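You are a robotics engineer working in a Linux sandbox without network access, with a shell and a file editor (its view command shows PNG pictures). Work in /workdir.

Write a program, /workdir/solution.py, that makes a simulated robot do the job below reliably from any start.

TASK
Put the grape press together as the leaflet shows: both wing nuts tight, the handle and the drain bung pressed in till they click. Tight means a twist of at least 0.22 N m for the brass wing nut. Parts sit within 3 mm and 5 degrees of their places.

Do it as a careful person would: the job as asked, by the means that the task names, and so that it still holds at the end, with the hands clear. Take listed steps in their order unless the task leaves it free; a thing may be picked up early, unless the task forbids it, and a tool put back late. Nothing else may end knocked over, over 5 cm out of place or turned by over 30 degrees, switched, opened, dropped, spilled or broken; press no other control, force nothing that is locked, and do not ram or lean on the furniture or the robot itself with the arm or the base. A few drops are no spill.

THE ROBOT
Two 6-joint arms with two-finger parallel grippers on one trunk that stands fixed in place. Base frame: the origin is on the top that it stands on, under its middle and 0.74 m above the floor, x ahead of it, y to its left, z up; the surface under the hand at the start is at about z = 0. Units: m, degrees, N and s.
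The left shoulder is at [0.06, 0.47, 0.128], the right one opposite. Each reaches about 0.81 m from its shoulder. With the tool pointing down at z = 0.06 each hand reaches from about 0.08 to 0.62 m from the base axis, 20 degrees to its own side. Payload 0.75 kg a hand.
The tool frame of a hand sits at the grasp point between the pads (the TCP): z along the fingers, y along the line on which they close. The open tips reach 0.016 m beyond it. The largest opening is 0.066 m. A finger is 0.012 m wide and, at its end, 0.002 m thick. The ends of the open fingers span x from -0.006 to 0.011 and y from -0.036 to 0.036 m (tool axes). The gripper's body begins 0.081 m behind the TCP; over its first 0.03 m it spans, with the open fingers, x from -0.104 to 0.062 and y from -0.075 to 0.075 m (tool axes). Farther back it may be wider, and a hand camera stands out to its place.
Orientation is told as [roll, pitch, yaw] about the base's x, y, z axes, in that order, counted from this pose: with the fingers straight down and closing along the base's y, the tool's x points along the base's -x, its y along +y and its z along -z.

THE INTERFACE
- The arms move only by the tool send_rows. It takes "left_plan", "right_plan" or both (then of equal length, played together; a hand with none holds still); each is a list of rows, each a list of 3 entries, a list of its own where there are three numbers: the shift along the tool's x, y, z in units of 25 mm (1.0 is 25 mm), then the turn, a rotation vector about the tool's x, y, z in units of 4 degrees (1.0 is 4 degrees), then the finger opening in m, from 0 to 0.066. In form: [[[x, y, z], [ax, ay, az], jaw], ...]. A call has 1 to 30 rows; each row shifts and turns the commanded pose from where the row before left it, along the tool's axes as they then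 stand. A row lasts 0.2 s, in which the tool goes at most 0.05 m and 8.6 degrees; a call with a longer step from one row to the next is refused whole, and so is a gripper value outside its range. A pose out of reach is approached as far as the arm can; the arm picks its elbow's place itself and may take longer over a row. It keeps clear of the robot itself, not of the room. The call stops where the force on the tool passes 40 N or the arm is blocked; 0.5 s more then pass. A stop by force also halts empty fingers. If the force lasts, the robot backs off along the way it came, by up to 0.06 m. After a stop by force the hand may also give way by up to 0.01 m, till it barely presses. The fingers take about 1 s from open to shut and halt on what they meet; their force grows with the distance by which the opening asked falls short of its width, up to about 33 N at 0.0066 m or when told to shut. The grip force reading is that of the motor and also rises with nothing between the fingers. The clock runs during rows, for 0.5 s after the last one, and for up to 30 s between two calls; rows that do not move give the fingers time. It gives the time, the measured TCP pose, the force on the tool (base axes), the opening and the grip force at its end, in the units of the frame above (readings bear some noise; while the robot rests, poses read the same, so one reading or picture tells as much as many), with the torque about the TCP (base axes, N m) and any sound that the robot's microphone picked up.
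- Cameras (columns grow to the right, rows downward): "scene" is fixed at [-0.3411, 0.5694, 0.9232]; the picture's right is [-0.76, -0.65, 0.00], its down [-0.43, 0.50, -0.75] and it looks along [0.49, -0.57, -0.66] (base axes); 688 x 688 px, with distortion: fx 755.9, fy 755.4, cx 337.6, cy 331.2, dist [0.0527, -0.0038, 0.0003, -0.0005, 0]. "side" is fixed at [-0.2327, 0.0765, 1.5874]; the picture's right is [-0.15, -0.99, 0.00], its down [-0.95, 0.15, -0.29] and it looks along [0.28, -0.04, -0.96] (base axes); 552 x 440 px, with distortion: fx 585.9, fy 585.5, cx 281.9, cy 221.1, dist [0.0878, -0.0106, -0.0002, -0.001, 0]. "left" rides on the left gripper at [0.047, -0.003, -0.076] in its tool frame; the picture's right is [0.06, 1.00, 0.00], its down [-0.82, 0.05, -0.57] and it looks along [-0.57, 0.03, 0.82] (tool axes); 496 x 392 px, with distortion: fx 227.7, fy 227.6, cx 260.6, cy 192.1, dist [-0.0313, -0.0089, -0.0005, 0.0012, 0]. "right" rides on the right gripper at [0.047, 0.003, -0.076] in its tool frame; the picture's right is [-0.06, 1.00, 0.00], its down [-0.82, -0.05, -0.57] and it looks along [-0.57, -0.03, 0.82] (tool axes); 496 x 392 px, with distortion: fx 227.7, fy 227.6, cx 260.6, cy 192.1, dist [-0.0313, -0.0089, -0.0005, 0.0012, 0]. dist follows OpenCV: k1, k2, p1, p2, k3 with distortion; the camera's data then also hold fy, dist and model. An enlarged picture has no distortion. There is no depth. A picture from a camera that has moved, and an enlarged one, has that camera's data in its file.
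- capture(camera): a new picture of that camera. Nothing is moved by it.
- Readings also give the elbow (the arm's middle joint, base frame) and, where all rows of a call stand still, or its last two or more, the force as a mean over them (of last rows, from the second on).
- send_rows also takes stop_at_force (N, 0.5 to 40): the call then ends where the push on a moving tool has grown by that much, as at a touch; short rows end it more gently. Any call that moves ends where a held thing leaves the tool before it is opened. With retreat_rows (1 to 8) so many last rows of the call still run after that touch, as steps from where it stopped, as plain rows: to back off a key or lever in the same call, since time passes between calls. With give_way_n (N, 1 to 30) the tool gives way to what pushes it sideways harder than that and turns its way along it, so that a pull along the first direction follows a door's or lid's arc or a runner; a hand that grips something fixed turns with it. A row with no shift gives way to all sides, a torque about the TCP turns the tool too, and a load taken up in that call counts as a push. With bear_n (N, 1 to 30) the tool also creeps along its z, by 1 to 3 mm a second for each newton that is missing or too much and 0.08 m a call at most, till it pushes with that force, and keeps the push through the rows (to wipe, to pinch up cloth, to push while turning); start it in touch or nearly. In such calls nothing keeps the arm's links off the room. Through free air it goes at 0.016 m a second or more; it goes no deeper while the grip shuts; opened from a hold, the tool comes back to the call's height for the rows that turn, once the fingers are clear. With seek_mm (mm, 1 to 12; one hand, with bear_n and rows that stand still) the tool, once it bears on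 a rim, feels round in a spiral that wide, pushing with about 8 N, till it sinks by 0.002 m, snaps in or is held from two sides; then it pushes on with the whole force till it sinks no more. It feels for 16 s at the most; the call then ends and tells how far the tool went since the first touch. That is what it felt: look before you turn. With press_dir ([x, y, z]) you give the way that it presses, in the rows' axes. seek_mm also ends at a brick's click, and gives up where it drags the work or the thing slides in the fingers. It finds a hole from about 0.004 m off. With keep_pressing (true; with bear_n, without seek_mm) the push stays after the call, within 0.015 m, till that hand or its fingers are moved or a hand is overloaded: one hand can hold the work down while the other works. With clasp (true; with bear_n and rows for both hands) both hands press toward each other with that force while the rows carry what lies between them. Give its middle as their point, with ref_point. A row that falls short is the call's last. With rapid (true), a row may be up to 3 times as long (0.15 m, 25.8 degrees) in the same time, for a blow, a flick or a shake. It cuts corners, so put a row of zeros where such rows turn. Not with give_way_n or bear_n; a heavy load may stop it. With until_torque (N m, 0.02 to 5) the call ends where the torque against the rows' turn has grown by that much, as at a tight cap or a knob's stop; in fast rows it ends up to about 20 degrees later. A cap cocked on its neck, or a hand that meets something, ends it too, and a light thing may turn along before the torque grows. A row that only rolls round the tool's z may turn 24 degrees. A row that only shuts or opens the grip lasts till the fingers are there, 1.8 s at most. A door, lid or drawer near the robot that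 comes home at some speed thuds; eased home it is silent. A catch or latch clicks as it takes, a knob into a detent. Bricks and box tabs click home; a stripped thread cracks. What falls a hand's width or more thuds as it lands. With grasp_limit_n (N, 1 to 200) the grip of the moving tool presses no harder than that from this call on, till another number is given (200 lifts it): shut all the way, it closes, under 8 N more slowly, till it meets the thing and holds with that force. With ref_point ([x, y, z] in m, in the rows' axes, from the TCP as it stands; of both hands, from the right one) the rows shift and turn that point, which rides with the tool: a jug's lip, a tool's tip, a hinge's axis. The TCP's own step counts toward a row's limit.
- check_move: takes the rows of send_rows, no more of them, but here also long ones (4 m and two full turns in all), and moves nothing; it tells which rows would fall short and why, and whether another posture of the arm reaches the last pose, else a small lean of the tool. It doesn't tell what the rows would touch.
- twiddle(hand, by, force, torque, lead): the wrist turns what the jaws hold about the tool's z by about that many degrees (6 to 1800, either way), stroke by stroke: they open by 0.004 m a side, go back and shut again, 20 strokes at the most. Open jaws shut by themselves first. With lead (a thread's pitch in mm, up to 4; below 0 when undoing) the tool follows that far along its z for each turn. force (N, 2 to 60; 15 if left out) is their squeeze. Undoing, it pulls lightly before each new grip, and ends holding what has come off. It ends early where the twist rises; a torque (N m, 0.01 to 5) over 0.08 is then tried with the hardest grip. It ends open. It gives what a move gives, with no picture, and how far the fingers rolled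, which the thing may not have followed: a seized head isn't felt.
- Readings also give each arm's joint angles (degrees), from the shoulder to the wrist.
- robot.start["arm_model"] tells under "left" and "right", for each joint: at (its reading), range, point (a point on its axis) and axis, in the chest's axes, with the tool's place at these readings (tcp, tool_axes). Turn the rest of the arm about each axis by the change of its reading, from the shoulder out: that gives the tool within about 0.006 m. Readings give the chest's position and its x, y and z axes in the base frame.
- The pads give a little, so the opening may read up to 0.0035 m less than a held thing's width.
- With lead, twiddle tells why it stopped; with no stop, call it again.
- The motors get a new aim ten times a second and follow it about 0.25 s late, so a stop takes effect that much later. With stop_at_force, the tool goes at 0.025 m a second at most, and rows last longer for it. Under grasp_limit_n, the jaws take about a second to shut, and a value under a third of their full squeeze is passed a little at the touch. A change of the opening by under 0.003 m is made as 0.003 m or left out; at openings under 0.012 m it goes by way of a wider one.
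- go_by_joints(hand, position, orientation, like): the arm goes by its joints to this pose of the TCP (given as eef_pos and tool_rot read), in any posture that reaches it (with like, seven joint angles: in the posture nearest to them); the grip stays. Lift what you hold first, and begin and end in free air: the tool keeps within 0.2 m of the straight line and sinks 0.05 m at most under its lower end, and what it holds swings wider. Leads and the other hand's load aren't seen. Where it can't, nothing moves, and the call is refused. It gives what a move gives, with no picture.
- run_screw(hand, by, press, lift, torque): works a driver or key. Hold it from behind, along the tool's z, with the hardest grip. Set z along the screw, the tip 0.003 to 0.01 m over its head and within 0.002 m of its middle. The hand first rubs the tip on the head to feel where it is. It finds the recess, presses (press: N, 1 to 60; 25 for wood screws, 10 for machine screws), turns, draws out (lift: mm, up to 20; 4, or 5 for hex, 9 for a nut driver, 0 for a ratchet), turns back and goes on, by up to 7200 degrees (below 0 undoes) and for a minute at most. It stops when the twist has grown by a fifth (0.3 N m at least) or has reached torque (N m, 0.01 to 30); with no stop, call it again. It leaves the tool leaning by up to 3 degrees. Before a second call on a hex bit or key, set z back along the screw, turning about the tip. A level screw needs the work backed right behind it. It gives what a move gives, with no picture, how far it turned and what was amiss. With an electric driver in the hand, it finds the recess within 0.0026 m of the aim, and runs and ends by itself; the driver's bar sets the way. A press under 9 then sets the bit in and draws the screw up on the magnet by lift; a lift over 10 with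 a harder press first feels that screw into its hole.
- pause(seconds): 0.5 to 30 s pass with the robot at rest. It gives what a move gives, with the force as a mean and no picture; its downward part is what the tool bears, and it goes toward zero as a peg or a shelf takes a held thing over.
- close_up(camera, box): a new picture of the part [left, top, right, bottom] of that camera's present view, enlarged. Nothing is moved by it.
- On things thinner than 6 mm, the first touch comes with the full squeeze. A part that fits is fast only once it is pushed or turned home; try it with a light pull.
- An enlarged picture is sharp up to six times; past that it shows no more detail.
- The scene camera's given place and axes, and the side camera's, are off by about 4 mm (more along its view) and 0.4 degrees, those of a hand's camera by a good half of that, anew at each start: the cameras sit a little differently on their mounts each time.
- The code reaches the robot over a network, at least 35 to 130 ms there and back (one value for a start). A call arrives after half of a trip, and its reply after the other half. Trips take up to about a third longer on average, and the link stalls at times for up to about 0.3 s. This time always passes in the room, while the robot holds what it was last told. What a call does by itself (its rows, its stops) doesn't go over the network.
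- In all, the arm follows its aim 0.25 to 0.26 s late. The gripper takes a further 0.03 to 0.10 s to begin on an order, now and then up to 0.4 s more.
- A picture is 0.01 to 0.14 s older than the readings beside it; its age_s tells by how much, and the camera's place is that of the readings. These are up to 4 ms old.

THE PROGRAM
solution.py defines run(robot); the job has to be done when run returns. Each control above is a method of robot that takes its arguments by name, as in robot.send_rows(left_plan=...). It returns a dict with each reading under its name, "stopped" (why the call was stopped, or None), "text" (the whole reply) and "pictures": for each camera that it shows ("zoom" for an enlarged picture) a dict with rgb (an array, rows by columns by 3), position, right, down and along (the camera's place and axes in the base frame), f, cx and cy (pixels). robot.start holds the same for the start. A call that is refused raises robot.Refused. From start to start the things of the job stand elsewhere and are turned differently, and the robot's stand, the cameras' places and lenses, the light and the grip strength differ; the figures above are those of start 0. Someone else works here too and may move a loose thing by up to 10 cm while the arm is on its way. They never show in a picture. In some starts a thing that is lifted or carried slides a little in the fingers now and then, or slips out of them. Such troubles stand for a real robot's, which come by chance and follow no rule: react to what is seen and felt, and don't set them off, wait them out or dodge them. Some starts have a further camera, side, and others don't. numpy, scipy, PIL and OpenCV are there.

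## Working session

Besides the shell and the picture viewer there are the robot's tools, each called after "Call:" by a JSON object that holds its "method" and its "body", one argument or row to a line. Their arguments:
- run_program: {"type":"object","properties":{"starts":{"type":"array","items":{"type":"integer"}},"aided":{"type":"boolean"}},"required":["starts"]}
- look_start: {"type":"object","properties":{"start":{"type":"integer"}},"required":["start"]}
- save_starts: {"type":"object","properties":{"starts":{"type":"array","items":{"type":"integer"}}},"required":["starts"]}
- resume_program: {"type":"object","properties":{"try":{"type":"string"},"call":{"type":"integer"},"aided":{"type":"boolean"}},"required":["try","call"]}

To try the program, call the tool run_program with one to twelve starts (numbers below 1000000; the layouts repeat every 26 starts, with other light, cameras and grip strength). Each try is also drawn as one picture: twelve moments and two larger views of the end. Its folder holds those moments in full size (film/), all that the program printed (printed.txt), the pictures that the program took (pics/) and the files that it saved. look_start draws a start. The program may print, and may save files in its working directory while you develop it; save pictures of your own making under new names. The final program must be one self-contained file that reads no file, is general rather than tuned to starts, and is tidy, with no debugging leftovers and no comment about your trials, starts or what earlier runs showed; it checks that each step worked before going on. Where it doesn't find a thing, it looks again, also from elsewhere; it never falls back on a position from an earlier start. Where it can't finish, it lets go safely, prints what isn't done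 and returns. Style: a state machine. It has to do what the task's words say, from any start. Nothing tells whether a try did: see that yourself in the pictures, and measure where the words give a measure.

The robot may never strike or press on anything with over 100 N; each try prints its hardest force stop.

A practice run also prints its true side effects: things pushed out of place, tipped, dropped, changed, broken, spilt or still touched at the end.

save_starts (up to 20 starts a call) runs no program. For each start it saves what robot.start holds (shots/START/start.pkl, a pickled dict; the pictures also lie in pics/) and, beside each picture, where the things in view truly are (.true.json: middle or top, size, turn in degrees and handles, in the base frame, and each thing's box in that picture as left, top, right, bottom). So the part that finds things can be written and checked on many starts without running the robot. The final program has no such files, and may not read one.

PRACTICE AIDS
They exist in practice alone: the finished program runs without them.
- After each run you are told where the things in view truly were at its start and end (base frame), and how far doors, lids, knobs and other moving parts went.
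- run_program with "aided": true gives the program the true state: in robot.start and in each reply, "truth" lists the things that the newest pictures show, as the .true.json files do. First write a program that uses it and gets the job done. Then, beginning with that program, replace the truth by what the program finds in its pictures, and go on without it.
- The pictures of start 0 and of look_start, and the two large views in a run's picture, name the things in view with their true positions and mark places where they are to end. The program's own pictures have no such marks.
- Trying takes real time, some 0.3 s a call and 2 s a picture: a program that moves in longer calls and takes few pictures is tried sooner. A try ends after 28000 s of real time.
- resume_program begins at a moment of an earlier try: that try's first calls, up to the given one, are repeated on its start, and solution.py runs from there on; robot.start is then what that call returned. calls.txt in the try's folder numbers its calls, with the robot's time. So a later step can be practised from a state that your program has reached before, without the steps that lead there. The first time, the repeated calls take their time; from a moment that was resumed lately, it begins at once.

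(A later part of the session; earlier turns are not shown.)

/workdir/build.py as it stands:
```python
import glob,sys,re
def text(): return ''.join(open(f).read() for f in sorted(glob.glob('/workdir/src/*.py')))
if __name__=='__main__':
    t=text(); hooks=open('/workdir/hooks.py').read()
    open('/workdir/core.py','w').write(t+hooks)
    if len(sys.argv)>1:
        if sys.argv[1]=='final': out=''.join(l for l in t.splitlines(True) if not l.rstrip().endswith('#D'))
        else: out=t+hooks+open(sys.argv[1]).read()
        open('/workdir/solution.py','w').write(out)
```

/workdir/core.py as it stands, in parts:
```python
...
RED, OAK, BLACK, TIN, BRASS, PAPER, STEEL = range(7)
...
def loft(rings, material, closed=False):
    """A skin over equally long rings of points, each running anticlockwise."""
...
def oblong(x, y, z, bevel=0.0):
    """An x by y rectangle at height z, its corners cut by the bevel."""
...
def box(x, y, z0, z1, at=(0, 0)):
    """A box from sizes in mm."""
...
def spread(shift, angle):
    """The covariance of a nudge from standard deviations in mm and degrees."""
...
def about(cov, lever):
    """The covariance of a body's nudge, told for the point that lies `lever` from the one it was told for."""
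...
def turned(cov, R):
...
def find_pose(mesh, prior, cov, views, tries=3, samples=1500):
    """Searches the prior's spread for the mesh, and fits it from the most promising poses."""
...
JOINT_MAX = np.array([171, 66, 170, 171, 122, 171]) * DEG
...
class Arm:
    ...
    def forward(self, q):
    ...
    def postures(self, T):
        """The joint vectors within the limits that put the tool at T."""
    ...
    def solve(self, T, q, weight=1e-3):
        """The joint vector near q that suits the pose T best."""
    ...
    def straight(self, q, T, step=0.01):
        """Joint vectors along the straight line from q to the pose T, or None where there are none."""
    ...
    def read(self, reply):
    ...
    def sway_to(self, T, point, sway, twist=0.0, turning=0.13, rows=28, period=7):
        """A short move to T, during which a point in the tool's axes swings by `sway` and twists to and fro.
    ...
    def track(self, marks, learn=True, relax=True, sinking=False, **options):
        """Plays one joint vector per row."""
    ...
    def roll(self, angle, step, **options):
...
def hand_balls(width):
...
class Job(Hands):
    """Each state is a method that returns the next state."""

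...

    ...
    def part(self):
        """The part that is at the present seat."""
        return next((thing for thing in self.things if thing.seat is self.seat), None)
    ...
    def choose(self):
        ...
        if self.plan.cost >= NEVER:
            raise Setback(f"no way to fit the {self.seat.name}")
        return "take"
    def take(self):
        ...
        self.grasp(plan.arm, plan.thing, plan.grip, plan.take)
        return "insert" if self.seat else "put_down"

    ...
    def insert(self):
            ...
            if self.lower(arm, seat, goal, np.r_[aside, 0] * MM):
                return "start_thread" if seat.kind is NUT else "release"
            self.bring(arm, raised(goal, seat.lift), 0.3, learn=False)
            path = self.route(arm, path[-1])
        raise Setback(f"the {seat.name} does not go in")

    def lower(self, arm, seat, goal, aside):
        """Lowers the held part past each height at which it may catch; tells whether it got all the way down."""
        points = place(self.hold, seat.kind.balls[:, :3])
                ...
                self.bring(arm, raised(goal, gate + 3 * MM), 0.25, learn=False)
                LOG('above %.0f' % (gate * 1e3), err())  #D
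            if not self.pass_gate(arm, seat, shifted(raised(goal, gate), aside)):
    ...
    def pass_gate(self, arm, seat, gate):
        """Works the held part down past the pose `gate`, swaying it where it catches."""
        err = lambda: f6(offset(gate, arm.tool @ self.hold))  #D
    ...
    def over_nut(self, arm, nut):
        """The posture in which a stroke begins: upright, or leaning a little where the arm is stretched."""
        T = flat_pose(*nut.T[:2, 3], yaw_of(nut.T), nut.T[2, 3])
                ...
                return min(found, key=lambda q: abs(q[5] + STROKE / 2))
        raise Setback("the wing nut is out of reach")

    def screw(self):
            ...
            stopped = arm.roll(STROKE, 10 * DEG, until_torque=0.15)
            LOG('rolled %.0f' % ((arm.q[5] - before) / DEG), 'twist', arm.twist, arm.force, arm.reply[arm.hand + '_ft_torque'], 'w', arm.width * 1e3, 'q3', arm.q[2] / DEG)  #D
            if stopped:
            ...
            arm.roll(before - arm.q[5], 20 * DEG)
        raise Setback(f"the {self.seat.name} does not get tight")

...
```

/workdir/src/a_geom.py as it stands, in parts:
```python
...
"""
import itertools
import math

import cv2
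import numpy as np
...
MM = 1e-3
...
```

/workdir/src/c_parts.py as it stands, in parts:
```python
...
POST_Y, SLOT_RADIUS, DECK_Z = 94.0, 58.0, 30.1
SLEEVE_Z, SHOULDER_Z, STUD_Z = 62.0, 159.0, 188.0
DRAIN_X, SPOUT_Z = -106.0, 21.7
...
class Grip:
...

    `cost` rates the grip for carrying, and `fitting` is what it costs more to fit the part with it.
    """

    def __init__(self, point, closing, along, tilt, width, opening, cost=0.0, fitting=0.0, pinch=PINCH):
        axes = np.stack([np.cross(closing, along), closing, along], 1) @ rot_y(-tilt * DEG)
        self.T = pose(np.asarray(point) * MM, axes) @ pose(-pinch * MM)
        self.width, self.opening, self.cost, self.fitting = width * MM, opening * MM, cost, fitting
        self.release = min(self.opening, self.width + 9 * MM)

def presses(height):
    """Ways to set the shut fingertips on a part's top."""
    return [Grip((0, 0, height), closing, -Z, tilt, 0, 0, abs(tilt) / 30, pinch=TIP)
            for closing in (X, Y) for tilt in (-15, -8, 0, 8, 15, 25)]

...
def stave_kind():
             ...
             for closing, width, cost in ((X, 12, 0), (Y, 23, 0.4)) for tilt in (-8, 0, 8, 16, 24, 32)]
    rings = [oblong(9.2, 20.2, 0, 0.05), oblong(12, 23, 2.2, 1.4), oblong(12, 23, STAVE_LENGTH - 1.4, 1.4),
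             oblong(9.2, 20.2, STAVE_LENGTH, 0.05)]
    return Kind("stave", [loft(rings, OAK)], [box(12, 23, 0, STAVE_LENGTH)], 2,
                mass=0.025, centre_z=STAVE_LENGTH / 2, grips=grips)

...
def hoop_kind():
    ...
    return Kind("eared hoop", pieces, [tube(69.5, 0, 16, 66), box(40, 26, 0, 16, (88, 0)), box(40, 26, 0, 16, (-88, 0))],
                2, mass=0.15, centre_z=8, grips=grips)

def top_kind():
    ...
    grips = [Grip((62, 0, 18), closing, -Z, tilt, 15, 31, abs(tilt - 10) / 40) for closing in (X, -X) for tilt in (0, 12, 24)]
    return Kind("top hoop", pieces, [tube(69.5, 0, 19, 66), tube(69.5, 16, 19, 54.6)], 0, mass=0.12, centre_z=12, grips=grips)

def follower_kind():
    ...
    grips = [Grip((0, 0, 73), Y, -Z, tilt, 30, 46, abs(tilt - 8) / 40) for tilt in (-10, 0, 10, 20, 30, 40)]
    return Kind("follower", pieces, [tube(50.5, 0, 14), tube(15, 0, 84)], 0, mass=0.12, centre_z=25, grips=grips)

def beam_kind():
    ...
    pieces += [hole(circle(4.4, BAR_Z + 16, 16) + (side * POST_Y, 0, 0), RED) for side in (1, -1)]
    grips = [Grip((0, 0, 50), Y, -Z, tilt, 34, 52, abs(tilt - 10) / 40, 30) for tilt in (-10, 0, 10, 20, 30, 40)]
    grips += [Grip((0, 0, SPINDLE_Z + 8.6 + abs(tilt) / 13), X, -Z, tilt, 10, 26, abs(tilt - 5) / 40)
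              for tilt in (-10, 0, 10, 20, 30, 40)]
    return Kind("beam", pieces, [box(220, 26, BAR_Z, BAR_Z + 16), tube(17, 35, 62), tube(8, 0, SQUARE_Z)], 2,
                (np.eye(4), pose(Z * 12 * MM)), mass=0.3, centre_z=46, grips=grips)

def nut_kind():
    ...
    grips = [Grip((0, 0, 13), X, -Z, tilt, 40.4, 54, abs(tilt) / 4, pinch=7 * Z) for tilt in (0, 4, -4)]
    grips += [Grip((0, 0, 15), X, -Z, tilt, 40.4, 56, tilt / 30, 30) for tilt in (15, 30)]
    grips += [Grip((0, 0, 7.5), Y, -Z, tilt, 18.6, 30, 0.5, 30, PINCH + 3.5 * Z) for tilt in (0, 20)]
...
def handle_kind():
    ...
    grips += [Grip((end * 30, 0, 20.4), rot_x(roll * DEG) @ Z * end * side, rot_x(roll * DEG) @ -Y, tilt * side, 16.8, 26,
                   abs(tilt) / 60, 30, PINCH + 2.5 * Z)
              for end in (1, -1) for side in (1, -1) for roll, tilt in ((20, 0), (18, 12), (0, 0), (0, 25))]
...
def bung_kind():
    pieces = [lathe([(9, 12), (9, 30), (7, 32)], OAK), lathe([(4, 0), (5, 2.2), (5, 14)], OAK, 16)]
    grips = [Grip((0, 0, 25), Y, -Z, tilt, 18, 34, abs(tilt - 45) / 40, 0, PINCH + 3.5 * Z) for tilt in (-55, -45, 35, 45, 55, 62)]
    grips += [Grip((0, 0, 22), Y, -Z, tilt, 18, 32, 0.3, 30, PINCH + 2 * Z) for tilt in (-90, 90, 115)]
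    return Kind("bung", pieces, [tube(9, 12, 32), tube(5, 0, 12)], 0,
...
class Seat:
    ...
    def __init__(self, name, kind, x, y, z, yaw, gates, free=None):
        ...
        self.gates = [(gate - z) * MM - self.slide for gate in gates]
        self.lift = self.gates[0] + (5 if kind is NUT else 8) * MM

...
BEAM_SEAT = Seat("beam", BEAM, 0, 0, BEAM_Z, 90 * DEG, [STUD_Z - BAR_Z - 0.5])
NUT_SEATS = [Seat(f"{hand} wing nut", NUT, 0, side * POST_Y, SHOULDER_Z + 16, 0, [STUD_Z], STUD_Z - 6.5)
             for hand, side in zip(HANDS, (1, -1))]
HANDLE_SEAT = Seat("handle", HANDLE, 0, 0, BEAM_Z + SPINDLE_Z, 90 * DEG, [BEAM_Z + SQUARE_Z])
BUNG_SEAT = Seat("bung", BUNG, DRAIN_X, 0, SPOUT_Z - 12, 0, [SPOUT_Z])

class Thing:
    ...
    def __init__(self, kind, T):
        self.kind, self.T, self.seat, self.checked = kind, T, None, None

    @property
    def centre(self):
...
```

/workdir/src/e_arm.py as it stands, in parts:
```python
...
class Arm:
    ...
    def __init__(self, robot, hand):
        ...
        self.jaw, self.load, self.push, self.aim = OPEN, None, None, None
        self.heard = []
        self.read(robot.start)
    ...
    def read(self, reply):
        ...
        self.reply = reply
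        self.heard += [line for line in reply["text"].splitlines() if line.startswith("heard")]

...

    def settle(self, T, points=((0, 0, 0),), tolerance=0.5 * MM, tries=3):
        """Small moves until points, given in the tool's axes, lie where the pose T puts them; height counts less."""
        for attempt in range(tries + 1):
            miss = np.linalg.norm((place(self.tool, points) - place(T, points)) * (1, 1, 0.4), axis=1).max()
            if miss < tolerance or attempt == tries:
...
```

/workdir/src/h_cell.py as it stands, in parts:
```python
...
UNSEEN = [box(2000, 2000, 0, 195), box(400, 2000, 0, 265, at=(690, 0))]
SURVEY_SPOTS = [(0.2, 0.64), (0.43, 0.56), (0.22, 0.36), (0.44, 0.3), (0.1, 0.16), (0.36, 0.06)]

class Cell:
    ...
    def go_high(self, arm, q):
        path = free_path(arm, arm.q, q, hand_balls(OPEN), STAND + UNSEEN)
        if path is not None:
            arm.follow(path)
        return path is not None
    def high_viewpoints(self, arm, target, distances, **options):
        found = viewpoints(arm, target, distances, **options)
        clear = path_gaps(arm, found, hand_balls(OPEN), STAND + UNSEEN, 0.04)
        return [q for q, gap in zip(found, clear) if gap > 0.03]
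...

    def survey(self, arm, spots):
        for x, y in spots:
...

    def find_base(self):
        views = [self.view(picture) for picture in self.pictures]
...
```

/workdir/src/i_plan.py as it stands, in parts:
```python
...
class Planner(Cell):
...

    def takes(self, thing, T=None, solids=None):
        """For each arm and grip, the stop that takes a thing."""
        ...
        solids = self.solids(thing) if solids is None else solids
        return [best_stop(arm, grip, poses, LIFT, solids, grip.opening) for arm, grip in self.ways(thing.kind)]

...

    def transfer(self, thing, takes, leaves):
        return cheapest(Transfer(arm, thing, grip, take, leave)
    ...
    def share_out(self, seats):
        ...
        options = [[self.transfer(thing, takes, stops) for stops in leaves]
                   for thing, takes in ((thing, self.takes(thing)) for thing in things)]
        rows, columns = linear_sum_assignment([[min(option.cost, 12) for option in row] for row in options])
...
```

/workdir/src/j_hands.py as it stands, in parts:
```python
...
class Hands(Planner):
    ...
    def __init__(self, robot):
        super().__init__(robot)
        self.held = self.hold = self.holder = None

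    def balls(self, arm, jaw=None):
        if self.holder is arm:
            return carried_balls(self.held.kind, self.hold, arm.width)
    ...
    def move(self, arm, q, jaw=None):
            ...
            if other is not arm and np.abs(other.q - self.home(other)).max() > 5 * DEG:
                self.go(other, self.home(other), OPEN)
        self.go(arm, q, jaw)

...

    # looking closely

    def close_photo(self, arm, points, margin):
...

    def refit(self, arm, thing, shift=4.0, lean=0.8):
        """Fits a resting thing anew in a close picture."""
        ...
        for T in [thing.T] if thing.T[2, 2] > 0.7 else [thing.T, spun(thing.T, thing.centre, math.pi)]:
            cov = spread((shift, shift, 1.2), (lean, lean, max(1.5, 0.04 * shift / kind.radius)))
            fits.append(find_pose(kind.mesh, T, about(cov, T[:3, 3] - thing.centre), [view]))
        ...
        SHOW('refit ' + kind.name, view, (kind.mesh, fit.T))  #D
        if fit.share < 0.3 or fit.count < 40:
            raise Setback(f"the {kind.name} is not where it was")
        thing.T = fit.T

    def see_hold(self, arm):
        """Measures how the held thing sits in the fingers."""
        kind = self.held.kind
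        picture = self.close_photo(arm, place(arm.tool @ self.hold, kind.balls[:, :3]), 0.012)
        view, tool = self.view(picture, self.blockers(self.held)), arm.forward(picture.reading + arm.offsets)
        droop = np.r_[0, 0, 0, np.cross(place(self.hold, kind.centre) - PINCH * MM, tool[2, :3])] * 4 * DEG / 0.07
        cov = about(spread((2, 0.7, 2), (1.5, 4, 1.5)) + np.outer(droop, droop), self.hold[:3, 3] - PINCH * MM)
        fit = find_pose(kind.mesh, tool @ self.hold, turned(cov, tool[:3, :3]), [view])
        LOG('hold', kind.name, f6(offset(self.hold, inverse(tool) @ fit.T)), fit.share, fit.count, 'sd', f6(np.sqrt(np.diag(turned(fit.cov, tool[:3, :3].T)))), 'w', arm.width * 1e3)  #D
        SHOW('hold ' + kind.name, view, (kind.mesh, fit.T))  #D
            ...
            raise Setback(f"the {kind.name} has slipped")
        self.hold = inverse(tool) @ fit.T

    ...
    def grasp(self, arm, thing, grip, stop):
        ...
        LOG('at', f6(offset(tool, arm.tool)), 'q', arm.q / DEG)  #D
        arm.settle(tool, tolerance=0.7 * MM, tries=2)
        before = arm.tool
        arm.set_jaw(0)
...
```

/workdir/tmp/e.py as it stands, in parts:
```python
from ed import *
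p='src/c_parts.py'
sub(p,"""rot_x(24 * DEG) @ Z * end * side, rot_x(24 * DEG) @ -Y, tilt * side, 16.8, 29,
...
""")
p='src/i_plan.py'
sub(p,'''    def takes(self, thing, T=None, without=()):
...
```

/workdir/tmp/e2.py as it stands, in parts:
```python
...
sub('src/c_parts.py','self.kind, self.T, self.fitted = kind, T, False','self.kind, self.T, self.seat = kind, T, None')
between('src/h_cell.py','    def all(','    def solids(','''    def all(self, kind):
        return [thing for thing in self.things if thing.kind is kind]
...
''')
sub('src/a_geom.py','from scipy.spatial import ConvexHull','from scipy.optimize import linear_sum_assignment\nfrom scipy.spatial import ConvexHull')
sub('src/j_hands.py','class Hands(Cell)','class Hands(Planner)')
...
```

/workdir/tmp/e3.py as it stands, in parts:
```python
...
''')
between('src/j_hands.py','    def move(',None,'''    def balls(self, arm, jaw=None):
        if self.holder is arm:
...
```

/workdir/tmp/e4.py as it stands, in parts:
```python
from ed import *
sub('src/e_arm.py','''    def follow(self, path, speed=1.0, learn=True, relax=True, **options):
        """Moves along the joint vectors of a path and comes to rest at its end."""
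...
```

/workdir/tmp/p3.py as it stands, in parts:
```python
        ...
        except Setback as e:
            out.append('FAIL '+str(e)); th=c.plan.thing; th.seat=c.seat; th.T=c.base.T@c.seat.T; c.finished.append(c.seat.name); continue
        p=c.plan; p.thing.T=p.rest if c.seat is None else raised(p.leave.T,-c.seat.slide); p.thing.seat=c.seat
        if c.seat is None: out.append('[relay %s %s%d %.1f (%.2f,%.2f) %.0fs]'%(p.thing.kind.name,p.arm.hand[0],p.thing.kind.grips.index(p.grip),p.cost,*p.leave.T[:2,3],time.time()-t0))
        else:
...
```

```bash
cd /workdir && cp -r src tmp/src_ctx7 && cat > tmp/e1.py <<'EOF'
from ed import *
sub('src/a_geom.py','import math\n','import math\nfrom collections import Counter\n')
sub('src/c_parts.py','62.0, 159.0, 188.0','62.0, 158.3, 188.0')
sub('src/c_parts.py','SHOULDER_Z + 16, 0, [STUD_Z]','SHOULDER_Z + 16.5, 0, [STUD_Z]')
sub('src/c_parts.py','SPOUT_Z - 12, 0, [SPOUT_Z]','SPOUT_Z - 9.7, 0, [SPOUT_Z]')
sub('src/c_parts.py','SPINDLE_Z + 8.6 + abs(tilt) / 13','SPINDLE_Z + 9.4 + abs(tilt) / 13')
sub('src/c_parts.py','''        self.kind, self.T, self.seat, self.checked = kind, T, None, None
''','''        self.kind, self.T, self.seat, self.checked = kind, T, None, None
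        self.failures = Counter()
''')
sub('src/c_parts.py','''    return Kind("stave", [loft(rings, OAK)], [box(12, 23, 0, STAVE_LENGTH)], 2,
                mass''','''    lying = pose((-58 * MM, 0, 6 * MM), rot_y(90 * DEG)), pose((0, 58 * MM, 11.5 * MM), rot_x(90 * DEG))
    return Kind("stave", [loft(rings, OAK)], [box(12, 23, 0, STAVE_LENGTH)], 2, (np.eye(4), *lying),
                mass''')
sub('src/c_parts.py','''    rings = [oblong(9.2, 20.2, 0, 0.05)''','''    grips += [Grip((0, 0, STAVE_LENGTH - depth), closing, -Z, tilt, width, width + 14, 0.5, 30, PINCH + 2 * Z)
              for closing, width in ((X, 12), (Y, 23)) for tilt, depth in ((50, 12), (70, 25), (90, 35), (-60, 20))]
    rings = [oblong(9.2, 20.2, 0, 0.05)''')
# arm
sub('src/e_arm.py','''    def settle(self, T, points=((0, 0, 0),), tolerance=0.5 * MM, tries=3):
        """Small moves until points, given in the tool's axes, lie where the pose T puts them; height counts less."""
        for attempt in range(tries + 1):
            miss = np.linalg.norm((place(self.tool, points) - place(T, points)) * (1, 1, 0.4), axis=1).max()''',
'''    def settle(self, T, points=((0, 0, 0),), tolerance=0.5 * MM, tries=3, height=0.4):
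        """Small moves until points, given in the tool's axes, lie where the pose T puts them; height counts less."""
        for attempt in range(tries + 1):
            miss = np.linalg.norm((place(self.tool, points) - place(T, points)) * (1, 1, height), axis=1).max()''')
sub('src/e_arm.py','''        self.heard += [line for line in reply["text"].splitlines() if line.startswith("heard")]''',
'''        self.clicked |= any(line.startswith("heard") and ("snap" in line or "click" in line) for line in reply["text"].splitlines())''')
sub('src/e_arm.py','self.heard = []','self.clicked = False')
# cell
sub('src/h_cell.py','''        path = free_path(arm, arm.q, q, hand_balls(OPEN), STAND + UNSEEN)
        if path is not None:
            arm.follow(path)''','''        path = free_path(arm, arm.q, q, hand_balls(OPEN), self.solids() + UNSEEN)
        if path is not None:
            arm.follow(path)''')
sub('src/h_cell.py','hand_balls(OPEN), STAND + UNSEEN, 0.04)','hand_balls(OPEN), self.solids() + UNSEEN, 0.04)')
between('src/h_cell.py','    def survey(self, arm, spots):','    def find_base','''    def photograph(self, arm, targets):
        """Takes a picture of each place on the bench from high above."""
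        for x, y in targets:
            target = np.array([x, y, 0])

            def cost(q):
                ray = unit(target - arm.camera(q - arm.offsets)[:3, 3])
                return travel_time(arm, arm.q, q) + 6 * (1 + ray[2])
            for q in sorted(self.high_viewpoints(arm, target, (0.36, 0.42), aside=-22 * DEG), key=cost):
                if self.go_high(arm, q):
                    self.pictures.append(arm.photo())
                    break
        self.go_high(arm, self.home(arm))

    def survey(self, targets):
        """Pictures of places on the bench, each by the nearer arm, and those of the fixed cameras."""
        for arm in self.arms:
            self.photograph(arm, [(x, y) for x, y in targets if (y >= 0) == (arm.side > 0)])
        self.pictures += [self.fixed_photo(name) for name in self.fixed_cameras]

''')
sub('src/h_cell.py','''SURVEY_SPOTS = [(0.2, 0.64), (0.43, 0.56), (0.22, 0.36), (0.44, 0.3), (0.1, 0.16), (0.36, 0.06)]''',
'''SURVEY_SPOTS = np.array([(x, side * y) for side in (1, -1) for x, y in
                         ((0.2, 0.64), (0.43, 0.56), (0.22, 0.36), (0.44, 0.3), (0.1, 0.16), (0.36, 0.06))])''')
# plan
sub('src/i_plan.py','''        return [best_stop(arm, grip, poses, LIFT, solids, grip.opening) for arm, grip in self.ways(thing.kind)]''',
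'''        return [best_stop(arm, grip, poses, LIFT, solids, grip.opening, thing.failures[arm, grip] + thing.failures[arm])
                for arm, grip in self.ways(thing.kind)]''')
# hands
sub('src/j_hands.py','''        self.held = self.hold = self.holder = None

''','''        self.held = self.hold = self.holder = None
        self.arm, self.lost = self.arms[0], []

''')
sub('src/j_hands.py','''                self.go(other, self.home(other), OPEN)
        self.go(arm, q, jaw)''','''                self.arm = other
                self.go(other, self.home(other), OPEN)
        self.arm = arm
        self.go(arm, q, jaw)''')
sub('src/j_hands.py','''        if fit.share < 0.3 or fit.count < 40:
            raise Setback(f"the {kind.name} is not where it was")
        thing.T = fit.T
''','''        if fit.share < 0.3 or fit.count < 40:
            self.lose(thing, thing.centre)
            raise Setback(f"the {kind.name} is not where it was")
        thing.T = fit.T

    def lose(self, thing, near):
        """Notes that a thing has to be looked for, first of all near a point."""
        if thing is self.held:
            self.held = self.holder = self.arm.load = None
        self.things.remove(thing)
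        thing.seat = None
        self.lost.append((thing, near))
''')
between('src/j_hands.py','''        cov = about(spread((2, 0.7, 2), (1.5, 4, 1.5))''','''        self.hold = inverse(tool) @ fit.T''','''        best = None
        for scale in (1, 3):
            cov = spread((2 * scale, 0.7, 2 * scale), (1.5, 4 * scale, 1.5)) + np.outer(droop, droop)
            cov = turned(about(cov, self.hold[:3, 3] - PINCH * MM), tool[:3, :3])
            fit = find_pose(kind.mesh, tool @ self.hold, cov, [view], 2 + scale, 1500 * scale)
            LOG('hold', kind.name, f6(offset(self.hold, inverse(tool) @ fit.T)), fit.share, fit.count, 'w', arm.width * 1e3)  #D
            best = fit if best is None or fit.share > best.share + 0.05 else best
            if best.share > 0.55:
                break
        fit = best
        SHOW('hold ' + kind.name, view, (kind.mesh, fit.T))  #D
        if fit.share < 0.35 or fit.count < 40:
            raise Setback(f"the {kind.name} has slipped")
''')
sub('src/j_hands.py','''        arm.settle(tool, tolerance=0.7 * MM, tries=2)
''','''        if arm.settle(tool, tolerance=0.8 * MM, height=0.7) > 3 * MM:
            raise Setback(f"the hand does not get to the {thing.kind.name}")
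''')
EOF
./py tmp/e1.py && grep -n "survey(\|SURVEY_SPOTS\|heard" src/*.py
```

```text
src/e_arm.py:137:        self.clicked |= any(line.startswith("heard") and ("snap" in line or "click" in line) for line in reply["text"].splitlines())
src/h_cell.py:8:SURVEY_SPOTS = np.array([(x, side * y) for side in (1, -1) for x, y in
src/h_cell.py:70:    def survey(self, targets):
src/k_job.py:28:            self.survey(arm, SURVEY_SPOTS)
src/k_job.py:216:        arm.heard = []
src/k_job.py:224:            if arm.heard:
```

```bash
cd /workdir && cat > tmp/e2.py <<'EOF'
from ed import *
import re
p='/workdir/src/c_parts.py'; s=open(p).read()
s=s.replace('''    `cost` rates the grip for carrying, and `fitting` is what it costs more to fit the part with it.''','''    `cost` rates the grip, and `fits` tells whether it is firm enough to fit the part with, or only to carry it.''')
s=s.replace('cost=0.0, fitting=0.0, pinch','cost=0.0, fits=True, pinch')
s=s.replace('self.cost, self.fitting = width * MM, opening * MM, cost, fitting','self.cost, self.fits = width * MM, opening * MM, cost, fits')
s=s.replace('0.5, 30, PINCH','0.5, False, PINCH').replace('/ 40, 30) for','/ 40, False) for').replace('tilt / 30, 30) for','tilt / 30, False) for').replace('/ 60, 30, PINCH','/ 60, False, PINCH').replace('/ 40, 0, PINCH','/ 40, True, PINCH').replace('0.3, 30, PINCH','0.3, False, PINCH')
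s=s.replace('''def presses(height):
    """Ways to set the shut fingertips on a part's top."""
    return [Grip((0, 0, height), closing, -Z, tilt, 0, 0, abs(tilt) / 30, pinch=TIP)
            for closing in (X, Y) for tilt in (-15, -8, 0, 8, 15, 25)]''','''def presses(height, x=0):
    """Ways to set the shut fingertips on a part's top."""
    return [Grip((x, 0, height), closing, -Z, tilt, 0, 0, abs(tilt) / 30, pinch=TIP)
            for closing in (X, Y) for tilt in (-15, -8, 0, 8, 15, 25)]''')
s=s.replace('mass=0.025, centre_z=STAVE_LENGTH / 2, grips=grips)','mass=0.025, centre_z=STAVE_LENGTH / 2, grips=grips, presses=presses(STAVE_LENGTH))')
s=s.replace('2, mass=0.15, centre_z=8, grips=grips)','2, mass=0.15, centre_z=8, grips=grips, presses=presses(16, 106))')
s=s.replace('0, mass=0.12, centre_z=12, grips=grips)','0,\n                mass=0.12, centre_z=12, grips=grips, presses=presses(19, 62))')
s=s.replace('mass=0.12, centre_z=25, grips=grips)','mass=0.12, centre_z=25, grips=grips,\n                presses=presses(84))')
s=s.replace('mass=0.3, centre_z=46, grips=grips)','mass=0.3, centre_z=46, grips=grips, presses=presses(BAR_Z + 16, 72))')
open(p,'w').write(s)
between('src/i_plan.py','    def takes(self','    def transfer(','''    def takes(self, thing, T=None, solids=None, to_fit=False):
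        """For each arm and grip, the stop that takes a thing."""
        poses = thing.kind.alike(thing.T if T is None else T)
        solids = self.solids(thing) if solids is None else solids
        return [best_stop(arm, grip, poses, LIFT, solids, grip.opening, thing.failures[arm, grip] + thing.failures[arm])
                if grip.fits or not to_fit else Stop() for arm, grip in self.ways(thing.kind)]

    def leaves(self, seat, solids):
        """For each arm and grip, the stop that leaves a part at its seat."""
        T = raised(self.base.T @ seat.T, seat.slide)
        poses, options = seat.kind.alike(T), {}
        if seat.kind is NUT:
            poses = [T @ flat_pose(0, 0, yaw * DEG) for yaw in range(0, 360, 15)]
            options = dict(back_off=NUT_BACK_OFF, roll=STROKE + 12 * DEG)
        stops = [best_stop(arm, grip, poses, seat.lift, solids, grip.release, **options) if grip.fits else Stop()
                 for arm, grip in self.ways(seat.kind)]
        for stop in stops if seat.kind is NUT else ():
            stop.cost *= 2.5
        return stops

''')
sub('src/i_plan.py','((thing, self.takes(thing)) for thing in things)','((thing, self.takes(thing, to_fit=True)) for thing in things)')
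EOF
./py tmp/e2.py; grep -n "Grip(" src/c_parts.py | cut -c1-170
cat > src/k_job.py <<'EOF'


# ---------------------------------------------------------------- the state machine

SEATS = SLOTS + [HOOP_SEAT, TOP_SEAT, FOLLOWER_SEAT, BEAM_SEAT] + NUT_SEATS + [HANDLE_SEAT, BUNG_SEAT]
SEARCH_STEPS = [(0, 0), (0, 0)] + [(r * math.cos(2.4 * k), r * math.sin(2.4 * k)) for k, r in enumerate(np.linspace(1.2, 3, 10))]
TIGHT = 0.22        # N m
PATIENCE = 12       # setbacks at one seat


class Job(Hands):
    """Each state is a method that returns the next state."""

    def __init__(self, robot):
        super().__init__(robot)
        self.state, self.seat, self.plan, self.finished = "look", None, None, []
        self.setbacks = self.pressings = 0

    def step(self):
        try:
            self.state = getattr(self, self.state)()
        except (Setback, Stopped, self.robot.Refused) as trouble:
            print(f"Setback in {self.state}: {trouble}"[:120])
            LOG('SETBACK', self.state, self.seat and self.seat.name, trouble, traceback.format_exc().split('\n')[-6:-2:2])  #D
            self.setbacks += 1
            self.state = "done" if self.state == "stop" else "stop" if self.setbacks > PATIENCE else "recover"

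    def open_seats(self):
        return [seat for seat in SEATS if seat not in self.finished]

    @property
    def part(self):
        """The part that is at the present seat."""
        return next((thing for thing in self.things if thing.seat is self.seat), None)

    def seated_pose(self, part):
        """The pose that a part has when it is home, turned as near as may be to the one it has."""
        T = self.base.T @ part.seat.T
        if part.kind is NUT or not part.kind.turns:
            return T @ flat_pose(0, 0, yaw_of(inverse(T) @ part.T))
        return min(part.kind.alike(T), key=lambda T: norm(offset(T, part.T)[3:]))

    def look(self):
        self.rise()
        self.go_high(self.arms[1], self.home(self.arms[1]))
        self.survey(SURVEY_SPOTS)
        for arm in self.arms:
            arm.white = np.median([picture.white for picture in self.pictures if picture.arm is arm], 0)
        self.find_base()
        for arm in self.arms:
            self.calibrate(arm)
            self.go_high(arm, self.home(arm))
        self.find_things()
        LOG('found', [(t.kind.name, t.centre.round(3).tolist()) for t in self.things if t.kind is not STAVE])  #D
        return "choose"

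    def choose(self):
        seats = self.open_seats()
        if not seats:
            return "stop"
        if self.lost:
            return "search"
        self.seat, self.plan = seats[0], None
        if self.part:
            return "reach_nut" if self.seat.kind is NUT else "press"
        if not self.loose(self.seat.kind):
            raise Setback(f"no {self.seat.kind.name} was found")
        for seat in seats:
            for thing in self.loose(seat.kind) if seat.kind is not self.seat.kind else ():
                if self.crowds(thing) if seat is BEAM_SEAT else self.will_be_shut_in(thing):
                    self.plan, _ = self.relay(thing, self.leaves(seat, self.solids(thing)), 0.025)
                    if self.plan:
                        return "take"
        self.plan, leaves = self.share_out([seat for seat in seats if seat.kind is self.seat.kind])
        if self.plan.cost > 6:
            first, cost = self.relay(self.plan.thing, leaves)
            if first and cost + 2 < self.plan.cost:
                self.plan = first
        if self.plan.cost >= NEVER:
            raise Setback(f"no way to fit the {self.seat.name}")
        return "take"

    def take(self):
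        plan = self.plan
        LOG('==', self.seat.name if plan.rest is None else 'relay ' + plan.thing.kind.name, plan.arm.hand, 'grip', plan.thing.kind.grips.index(plan.grip), plan.cost, plan.take.T[:3, 3], plan.leave.T[:3, 3])  #D
        plan.thing.failures.update({(plan.arm, plan.grip): 1.0, plan.arm: 0.5})
        self.grasp(plan.arm, plan.thing, plan.grip, plan.take)
        return "insert" if plan.rest is None else "put_down"

    def put_down(self):
        arm, stop = self.plan.arm, self.plan.leave
        self.see_hold(arm)
        self.go(arm, self.posture_for(arm, raised(stop.T, LIFT), stop.lifted))
        self.see_hold(arm)
        self.bring(arm, raised(stop.T, 5 * MM), 0.3)
        left = self.bring(arm, raised(stop.T, -4 * MM), 0.12, learn=False)
        LOG('down', left * 1e3)  #D
        self.let_go(arm, self.plan.grip.opening)
        self.plan.thing.T = self.plan.rest
        self.plan.thing.failures.clear()
        return "choose"

    def insert(self):
        arm, stop, seat = self.plan.arm, self.plan.leave, self.seat
        in_base = inverse(self.base.T) @ stop.T
        path = self.route(arm, stop.lifted)
        path = path[:self.open_view(arm, path) + 1]
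        arm.clicked, self.pressings = False, 0
        for aside in SEARCH_STEPS:
            self.travel(arm, path)
            self.see_hold(arm)
            self.go(arm, self.posture_for(arm, raised(stop.T, seat.lift), stop.lifted))
            goal = self.see_press(arm) @ in_base
            goal = pose(goal[:3, 3], stop.T[:3, :3])
            if self.lower(arm, seat, goal, np.r_[aside, 0] * MM):
                return "start_thread" if seat.kind is NUT else "release"
            self.bring(arm, raised(goal, seat.lift), 0.3, learn=False)
            path = self.route(arm, path[-1])
        raise Setback(f"the {seat.name} does not go in")

    def lower(self, arm, seat, goal, aside):
        """Lowers the held part past each height at which it may catch; tells whether it got all the way down."""
        points = place(self.hold, seat.kind.balls[:, :3])
        err = lambda: f6(offset(goal, arm.tool @ self.hold))  #D
        arm.settle(raised(shifted(goal, aside), seat.gates[0] + 3 * MM) @ inverse(self.hold), points, 0.6 * MM)
        LOG('over', err())  #D
        for gate in seat.gates:
            if gate is not seat.gates[0]:
                self.bring(arm, raised(goal, gate + 3 * MM), 0.25, learn=False)
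                LOG('above %.0f' % (gate * 1e3), err())  #D
            if not self.pass_gate(arm, seat, shifted(raised(goal, gate), aside)):
                return False
        if seat.slide:
            return True
        left = self.bring(arm, raised(goal, -3 * MM), 0.2, learn=False) - 3 * MM
        LOG('down', err())  #D
        return left < 4 * MM or seat.clicks

    def pass_gate(self, arm, seat, gate):
        """Works the held part down past the pose `gate`, swaying it where it catches."""
        err = lambda: f6(offset(gate, arm.tool @ self.hold))  #D
        self.bring(arm, raised(gate, -(5 if seat.kind is STAVE else 4) * MM), 0.12, learn=False)
        LOG('gate', err())  #D
        for burst in range(4):
            if seat.kind is not STAVE:
                self.see_hold(arm)
            height = self.height_over(arm, gate)
            if -3 * MM < height < -1.2 * MM:
                height = self.bring(arm, raised(gate, -7 * MM), 0.12, learn=False) - 6 * MM
                LOG('more', err())  #D
            if height < -3 * MM or seat.kind is STAVE or burst == 3:
                return height < -3 * MM
            arm.push = -UP * 3, self.hold[:3, 3]
            arm.sway_to(raised(gate, -1 * MM) @ inverse(self.hold), self.hold[:3, 3], 4.5 * MM, 1.5 * DEG * bool(seat.kind.turns))
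            arm.push = None
            LOG('sway', err())  #D

    def release(self):
        part = self.held
        self.let_go(self.arm, self.plan.grip.release)
        part.seat = self.seat
        if not self.seat.clicks:
            part.T = self.seated_pose(part)
        return "check"

    def check(self):
        """Looks whether the part is home, and has it pressed down if it stands too high."""
        arm, part = self.arm, self.part
        self.refit(arm, part, 1.5, 1.5)
        home, points = self.seated_pose(part), part.kind.balls[:, :3]
        high = (place(part.T, points) - place(home, points))[:, 2].max()
        LOG('seated', f6(offset(home, part.T)), 'high', high * 1e3, arm.clicked)  #D
        if high > 2.8 * MM and self.pressings < 3 or self.seat.clicks and not arm.clicked and self.pressings < 3:
            return "press"
        if high > 2.8 * MM and not arm.clicked:
            part.seat = None
            raise Setback(f"the {self.seat.name} stands too high")
        part.T = home
        return self.finish()

    def finish(self):
        self.finished.append(self.seat)
        self.setbacks = 0
        return "choose"

    def press(self):
        """Presses the part down with the shut fingertips, where it stands highest."""
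        part = self.part
        home, solids, tip = self.seated_pose(part), self.solids(part), TIP * MM
        sink = inverse(part.T) @ home

        def way(arm, grip):
            rises = [(T, (place(T @ grip.T, tip) - place(part.T @ sink @ inverse(part.T) @ T @ grip.T, tip))[2])
                     for T in part.kind.alike(part.T)]
            poses = [T for T, rise in rises if rise > max(rise for _, rise in rises) - 1 * MM]
            return best_stop(arm, grip, poses, LIFT, solids, 0.0, grip.cost), arm, grip
        stop, arm, grip = min((way(arm, grip) for arm in self.arms for grip in part.kind.presses), key=lambda way: way[0].cost)
        if stop.cost >= NEVER:
            part.seat = None
            raise Setback(f"no way to press the {part.kind.name}")
        LOG('press', arm.hand, part.kind.presses.index(grip), stop.cost, stop.at / DEG)  #D
        arm.clicked = self.arm.clicked
        self.move(arm, stop.lifted, 0.04)
        before = part.T
        self.refit(arm, part, 1.5, 2)
        arm.set_jaw(0)
        tool = stop.T @ grip.T
        tool = shifted(tool, place(part.T @ inverse(before) @ tool, tip) - place(tool, tip))
        arm.settle(raised(tool, 4 * MM), tip[None])
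        self.line(arm, raised(tool, -1 * MM), 0.12, learn=False)
        q = arm.solve(tool, arm.q)
        forces = (range(6, 34, 3), (9, 18, 27, 36), (10, 25, 44))[min(self.pressings, 2)] if self.seat.clicks else (4, 8, 12)
        self.pressings += 1
        with contextlib.suppress(Stopped):
            for force in forces:
                arm.push = -UP * force, tip
                arm.track(np.array([q, q]), learn=False, relax=False, sinking=True)
                LOG(force, (place(arm.tool, tip) - place(tool, tip)) * 1e3, arm.force)  #D
                if arm.clicked:
                    break
        arm.push = None
        self.line(arm, raised(tool, LIFT), learn=False)
        arm.set_jaw(0.04)
        self.refit(arm, part, 1.5, 2, depth=4)
        return "check"

    # wing nuts

    def start_thread(self):
        arm, nut = self.arm, self.held
        arm.push = -UP * 2, self.hold[:3, 3]
        arm.follow([arm.q, arm.q], learn=False)
        arm.push = None
        axis, before = place(arm.tool, self.hold[:3, 3]), arm.q[5]
        arm.roll(STROKE, 10 * DEG)
        self.let_go(arm, 0.054, 0)
        nut.seat, nut.T = self.seat, flat_pose(*axis[:2], yaw_of(nut.T), axis[2])
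        arm.roll(before - arm.q[5], 20 * DEG)
        return "screw"

    def over_nut(self, arm, nut):
        """The posture in which a stroke begins: upright, or leaning a little where the arm is stretched."""
        T = flat_pose(*nut.T[:2, 3], yaw_of(nut.T), nut.T[2, 3])
        pinch, outward = place(T, Z * 13 * MM), unit((T[:3, 3] - arm.shoulder) * (1, 1, 0))
        for lean in range(5):
            leaning = pose(pinch, turn(np.cross(outward, UP) * lean * DEG)) @ pose(-pinch)
            found = [q for alike in NUT.alike(T) for q in arm.postures(leaning @ alike @ NUT.grips[0].T) if q[4] > 0]
            if found and (found[0][2] > 50 * DEG or lean == 4):
                return min(found, key=lambda q: q[5])
        raise Setback("the wing nut is out of reach")

    def reach_nut(self):
        nut = self.part
        arm = min(self.arms, key=lambda arm: abs(norm(nut.T[:2, 3] - arm.shoulder[:2]) - 0.4))
        q = self.over_nut(arm, nut)
        self.move(arm, arm.solve(arm.forward(q) @ pose(-Z * NUT_BACK_OFF * 1.5), q), 0.054)
        return "screw"

    def screw(self):
        arm, nut = self.arm, self.part
        friction, heights = [], []
        for _ in range(24):
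            self.refit(arm, nut, 1.5, 1.0)
            heights.append(nut.T[2, 3] - self.seated_pose(nut)[2, 3])
            LOG('nut', f6(offset(self.seated_pose(nut), nut.T)))  #D
            if len(heights) > 5 and heights[-1] > heights[-6] - 1 * MM:
                break
            q = self.over_nut(arm, nut)
            arm.follow([arm.q, q], 0.6)
            arm.settle(arm.forward(q), tolerance=0.8 * MM, tries=1)
            arm.set_jaw(0)
            before = arm.q[5]
            stopped = arm.roll(min(STROKE, JOINT_MAX[5] - arm.reading[5]), 10 * DEG, until_torque=0.15)
            LOG('rolled %.0f' % ((arm.q[5] - before) / DEG), 'twist', arm.twist, arm.force, 'w', arm.width * 1e3, 'q3', arm.q[2] / DEG)  #D
            twist = self.tighten(arm) - np.median(friction or [0.1]) if stopped else 0.0
            friction += [] if stopped else [arm.twist]
            nut.T = spun(nut.T, nut.T[:3, 3], before - arm.q[5])
            arm.set_jaw(0.054)
            if twist > TIGHT + 0.04:
                self.refit(arm, nut, 1.5, 1.0)
                LOG('tight', twist, f6(offset(self.seated_pose(nut), nut.T)))  #D
                if nut.T[2, 3] - self.seated_pose(nut)[2, 3] < 2.5 * MM:
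                    nut.T = self.seated_pose(nut)
                    self.line(arm, arm.tool @ pose(-Z * NUT_BACK_OFF), 0.4)
                    return self.finish()
            arm.roll(before - arm.q[5], 20 * DEG)
        raise Setback(f"the {self.seat.name} does not get tight")

    def tighten(self, arm):
        """Turns on in small steps while the twist grows, and tells the most that it came to."""
        twists = [-1.0]
        for _ in range(9):
            arm.roll(2 * DEG, 1 * DEG)
            twists.append(arm.twist)
            if twists[-1] > 2 * TIGHT or TIGHT < twists[-1] < max(twists[:-1]) + 0.01:
                break
        LOG('twists', np.array(twists[1:]), arm.width * 1e3)  #D
        return max(twists)

    # setbacks

    def recover(self):
        """Gets the hand clear, and sorts out what it holds."""
        arm = self.arm
        arm.push = None
        if self.calibration is None:
            return "look"
        if self.held:
            arm.set_jaw(0)
            SNAP(self, 'held')  #D
            if arm.width < 2 * MM:
                self.lose(self.held, arm.tool[:3, 3])
        if self.held:
            self.back_off(arm, UP)
            return "set_aside"
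        arm.set_jaw(max(arm.jaw, arm.width + 8 * MM))
        self.back_off(arm, -arm.tool[:3, 2])
        SNAP(self, 'recover')  #D
        return "choose"

    def set_aside(self):
        """Finds the held part a free place on the bench."""
        arm, thing, grip = self.arm, self.held, self.plan.grip
        spots = sorted(self.spots(thing, 0.025), key=lambda spot: norm(spot[0][:2, 3] - arm.shoulder[:2] - (0.28, -0.1 * arm.side)))
        for T, _ in spots[:60]:
            stop = best_stop(arm, grip, thing.kind.alike(T @ thing.kind.set_down), LIFT, self.solids(thing), grip.opening)
            if stop.cost < 3:
                self.plan = Transfer(arm, thing, grip, stop, stop)
                self.plan.rest = T
                return "put_down"
        raise Setback(f"no place for the {thing.kind.name}")

    def search(self):
        """Looks for a lost thing around where it was last seen, then all over the bench."""
        thing, near = self.lost[0]
        for arm in self.arms:
            self.move(arm, self.home(arm), OPEN)
        around_it = [near[:2] + 0.09 * d[:2] for d in around(4)]
        for targets, area in ((around_it, (near[:2] - 0.2, near[:2] + 0.2)), (SURVEY_SPOTS, BENCH)):
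            self.survey(np.add(targets, np.random.uniform(-0.03, 0.03, np.shape(targets))))
            KEEP(self, thing, near)  #D
            survey = Survey([self.view(picture) for picture in self.pictures], area)
            for other in self.things:
                survey.explain(other.kind.mesh, other.T)
            score, T = survey.find(thing.kind)
            LOG('search', thing.kind.name, score, None if T is None else (place(T, thing.kind.centre), T[:3, 2]), 'near', near)  #D
            if score > 0.45:
                thing.T, self.pictures = T, []
                self.things.append(thing)
                self.lost.pop(0)
                return "choose"
        self.pictures = []
        self.setbacks += 4
        raise Setback(f"the {thing.kind.name} is not to be found")

    def stop(self):
        for arm in self.arms[::-1] if self.arm is self.arms[1] else self.arms:
            self.arm = arm
            self.go(arm, self.home(arm), OPEN)
        for seat in self.open_seats():
            print("Not done:", seat.name)
        return "done"


def run(robot):
    job = Job(robot)
    while job.state != "done":
        job.step()
EOF
cat > tmp/e3.py <<'EOF'
from ed import *
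sub('src/a_geom.py','import itertools\n','import contextlib\nimport itertools\n')
sub('src/c_parts.py','''        self.lift = self.gates[0]''','''        self.clicks = kind in (HANDLE, BUNG)
        self.lift = self.gates[0]''')
sub('src/j_hands.py','shift=4.0, lean=0.8):','shift=4.0, lean=0.8, depth=1.2):')
sub('src/j_hands.py','spread((shift, shift, 1.2), (lean','spread((shift, shift, depth), (lean')
sub('src/j_hands.py','''    # looking closely
''','''    def back_off(self, arm, direction):
        """Draws the hand back in a straight line, as far as it has room and reach for."""
        for length in (0.04, 0.02, 0.008):
            path = arm.straight(arm.q, shifted(arm.tool, direction * length), 0.005)
            if path is not None:
                room = path_gaps(arm, path, self.balls(arm), self.solids(self.held))
                if room[-1] > min(room[0], 5 * MM) - 1 * MM:
                    return arm.follow(path, 0.3, learn=False)

    # looking closely
''')
EOF
./py tmp/e3.py
cat >> hooks.py <<'EOF'
def SNAP(c,tag):
    if not DEV.f: return
    os.makedirs('v',exist_ok=True); a=c.arm
    ims=[a.photo().rgb]+[c.fixed_photo(n).rgb for n in c.fixed_cameras[:1]]
    for k,im in enumerate(ims): cv2.imwrite('v/%04d_snap_%s%d.jpg'%(DEV.calls,tag,k),(255*(im/255.)**.7).astype(np.uint8)[...,::-1])
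    LOG('snap',tag,a.hand,a.tool[:3,3],'w',a.width*1e3)
def KEEP(c,thing,near):
    if not DEV.f: return
    r=[(a.reply,a.lens) for a in c.arms]; pics=c.pictures; c.pictures=[]; c.kept=[raw(p) for p in pics]
    for a in c.arms: a.reply={k:v for k,v in a.reply.items() if k!='pictures'}
    SAVE(c,'search'); c.pictures=pics; c.kept=None
def drive(robot,seats=None,limit=4000):
    robot=begin(robot); c=Job(robot); t0=time.process_time()
    if seats: SEATS[:]=seats
    try:
        while c.state!='done' and DEV.t<limit:
            if c.state=='stop' and c.open_seats() and c.calibration:
                LOG('SKIP',c.seat.name); print('SKIP',c.seat.name); SAVE(c,'skip')
                if c.held: break
                c.lost=[]; c.finished.append(c.open_seats()[0]); c.setbacks=0; c.state='choose'
            c.step()
    except Exception: LOG(traceback.format_exc()); print('CRASH',traceback.format_exc()[-150:])
    LOG('END',len(c.finished),'cpu',time.process_time()-t0); print('END',len(c.finished),'t %.0f'%DEV.t)
EOF
cat > x_15.py <<'EOF'

def run(robot): drive(robot,[BEAM_SEAT]+NUT_SEATS[:1]+[HANDLE_SEAT] if 0 else [BEAM_SEAT,HANDLE_SEAT]+NUT_SEATS,1100)
EOF
cat > x_all.py <<'EOF'

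def run(robot): drive(robot)
EOF
python3 build.py x_15.py && sed -i 's/th.seat=c.seat; th.T=c.base.T@c.seat.T; c.finished.append(c.seat.name)/th.seat=c.seat; th.T=c.base.T@c.seat.T; c.finished.append(c.seat)/; s/c.finished.append(c.seat.name)/c.finished.append(c.seat)/; s/p.thing.T=p.rest if c.seat is None else raised(p.leave.T,-c.seat.slide); p.thing.seat=c.seat/p.thing.T=p.rest if p.rest is not None else raised(p.leave.T,-c.seat.slide); p.thing.seat=c.seat if p.rest is None else None/; s/if c.seat is None: out/if p.rest is not None: out/' tmp/p3.py && ./py tmp/p3.py 2 9
```

```text
31:    return [Grip((x, 0, height), closing, -Z, tilt, 0, 0, abs(tilt) / 30, pinch=TIP)
83:    grips = [Grip((0, 0, STAVE_LENGTH - 8), closing, -Z, tilt, width, width + 14, cost + abs(tilt - 8) / 40)
85:    grips += [Grip((0, 0, STAVE_LENGTH - depth), closing, -Z, tilt, width, width + 14, 0.5, False, PINCH + 2 * Z)
105:    grips = [Grip((87, 0, 14), closing, -Z, tilt, 42, 56, abs(tilt - 5) / 40) for closing in (X, -X) for tilt in (0, 15, 30)]
112:    grips = [Grip((62, 0, 18), closing, -Z, tilt, 15, 31, abs(tilt - 10) / 40) for closing in (X, -X) for tilt in (0, 12, 24)]
120:    grips = [Grip((0, 0, 73), Y, -Z, tilt, 30, 46, abs(tilt - 8) / 40) for tilt in (-10, 0, 10, 20, 30, 40)]
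129:    grips = [Grip((0, 0, 50), Y, -Z, tilt, 34, 52, abs(tilt - 10) / 40, False) for tilt in (-10, 0, 10, 20, 30, 40)]
130:    grips += [Grip((0, 0, SPINDLE_Z + 9.4 + abs(tilt) / 13), X, -Z, tilt, 10, 26, abs(tilt - 5) / 40)
140:    grips = [Grip((0, 0, 13), X, -Z, tilt, 40.4, 54, abs(tilt) / 4, pinch=7 * Z) for tilt in (0, 4, -4)]
141:    grips += [Grip((0, 0, 15), X, -Z, tilt, 40.4, 56, tilt / 30, False) for tilt in (15, 30)]
142:    grips += [Grip((0, 0, 7.5), Y, -Z, tilt, 18.6, 30, 0.5, False, PINCH + 3.5 * Z) for tilt in (0, 20)]
151:    grips = [Grip((0, 0, 14), Y, -Z, tilt, 24, 40, abs(tilt - 5) / 40) for tilt in (-10, 0, 10, 20, 30)]
152:    grips += [Grip((end * 30, 0, 20.4), rot_x(roll * DEG) @ Z * end * side, rot_x(roll * DEG) @ -Y, tilt * side, 16.8, 26,
163:    grips = [Grip((0, 0, 25), Y, -Z, tilt, 18, 34, abs(tilt - 45) / 40, True, PINCH + 3.5 * Z) for tilt in (-55, -45, 35, 45, 55, 62)]
164:    grips += [Grip((0, 0, 22), Y, -Z, tilt, 18, 32, 0.3, False, PINCH + 2 * Z) for tilt in (-90, 90, 115)]
2 22s [relay wing nut r6 0.7 (0.10,-0.12) 2s] | eare l2 3.7 | top  r4 1.7 | foll r2 0.2 | [relay beam l2 0.2 (0.10,0.06) 1s] | beam r7 0.7 | left r2 4.6 | righ r0 0.2 | [relay handle l18 0.9 (0.10,0.06) 7s] | hand r4 1.7 | bung r3 0.5
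9 29s [relay beam l2 0.0 (0.49,0.51) 1s] | stav r4 4.8 | eare l0 2.5 | top  r2 2.4 | [relay follower r2 0.2 (0.10,-0.12) 1s] | foll l3 1.2 | beam l8 0.3 | [relay wing nut r6 7.5 (0.13,-0.06) 4s] | left l0 0.1 | [relay wing nut r0 1.0 (0.13,-0.06) 3s] | righ l2 4.8 | [relay handle l17 0.5 (0.43,0.54) 2s] | hand l1 0.8 | [relay bung r6 0.5 (0.12,0.01) 5s] | bung r5 0.8
```

```bash
cd /workdir && cat > x_15.py <<'EOF'

def run(robot): drive(robot,[BEAM_SEAT,HANDLE_SEAT],620)
EOF
python3 build.py x_15.py
```

```text
(no output)
```

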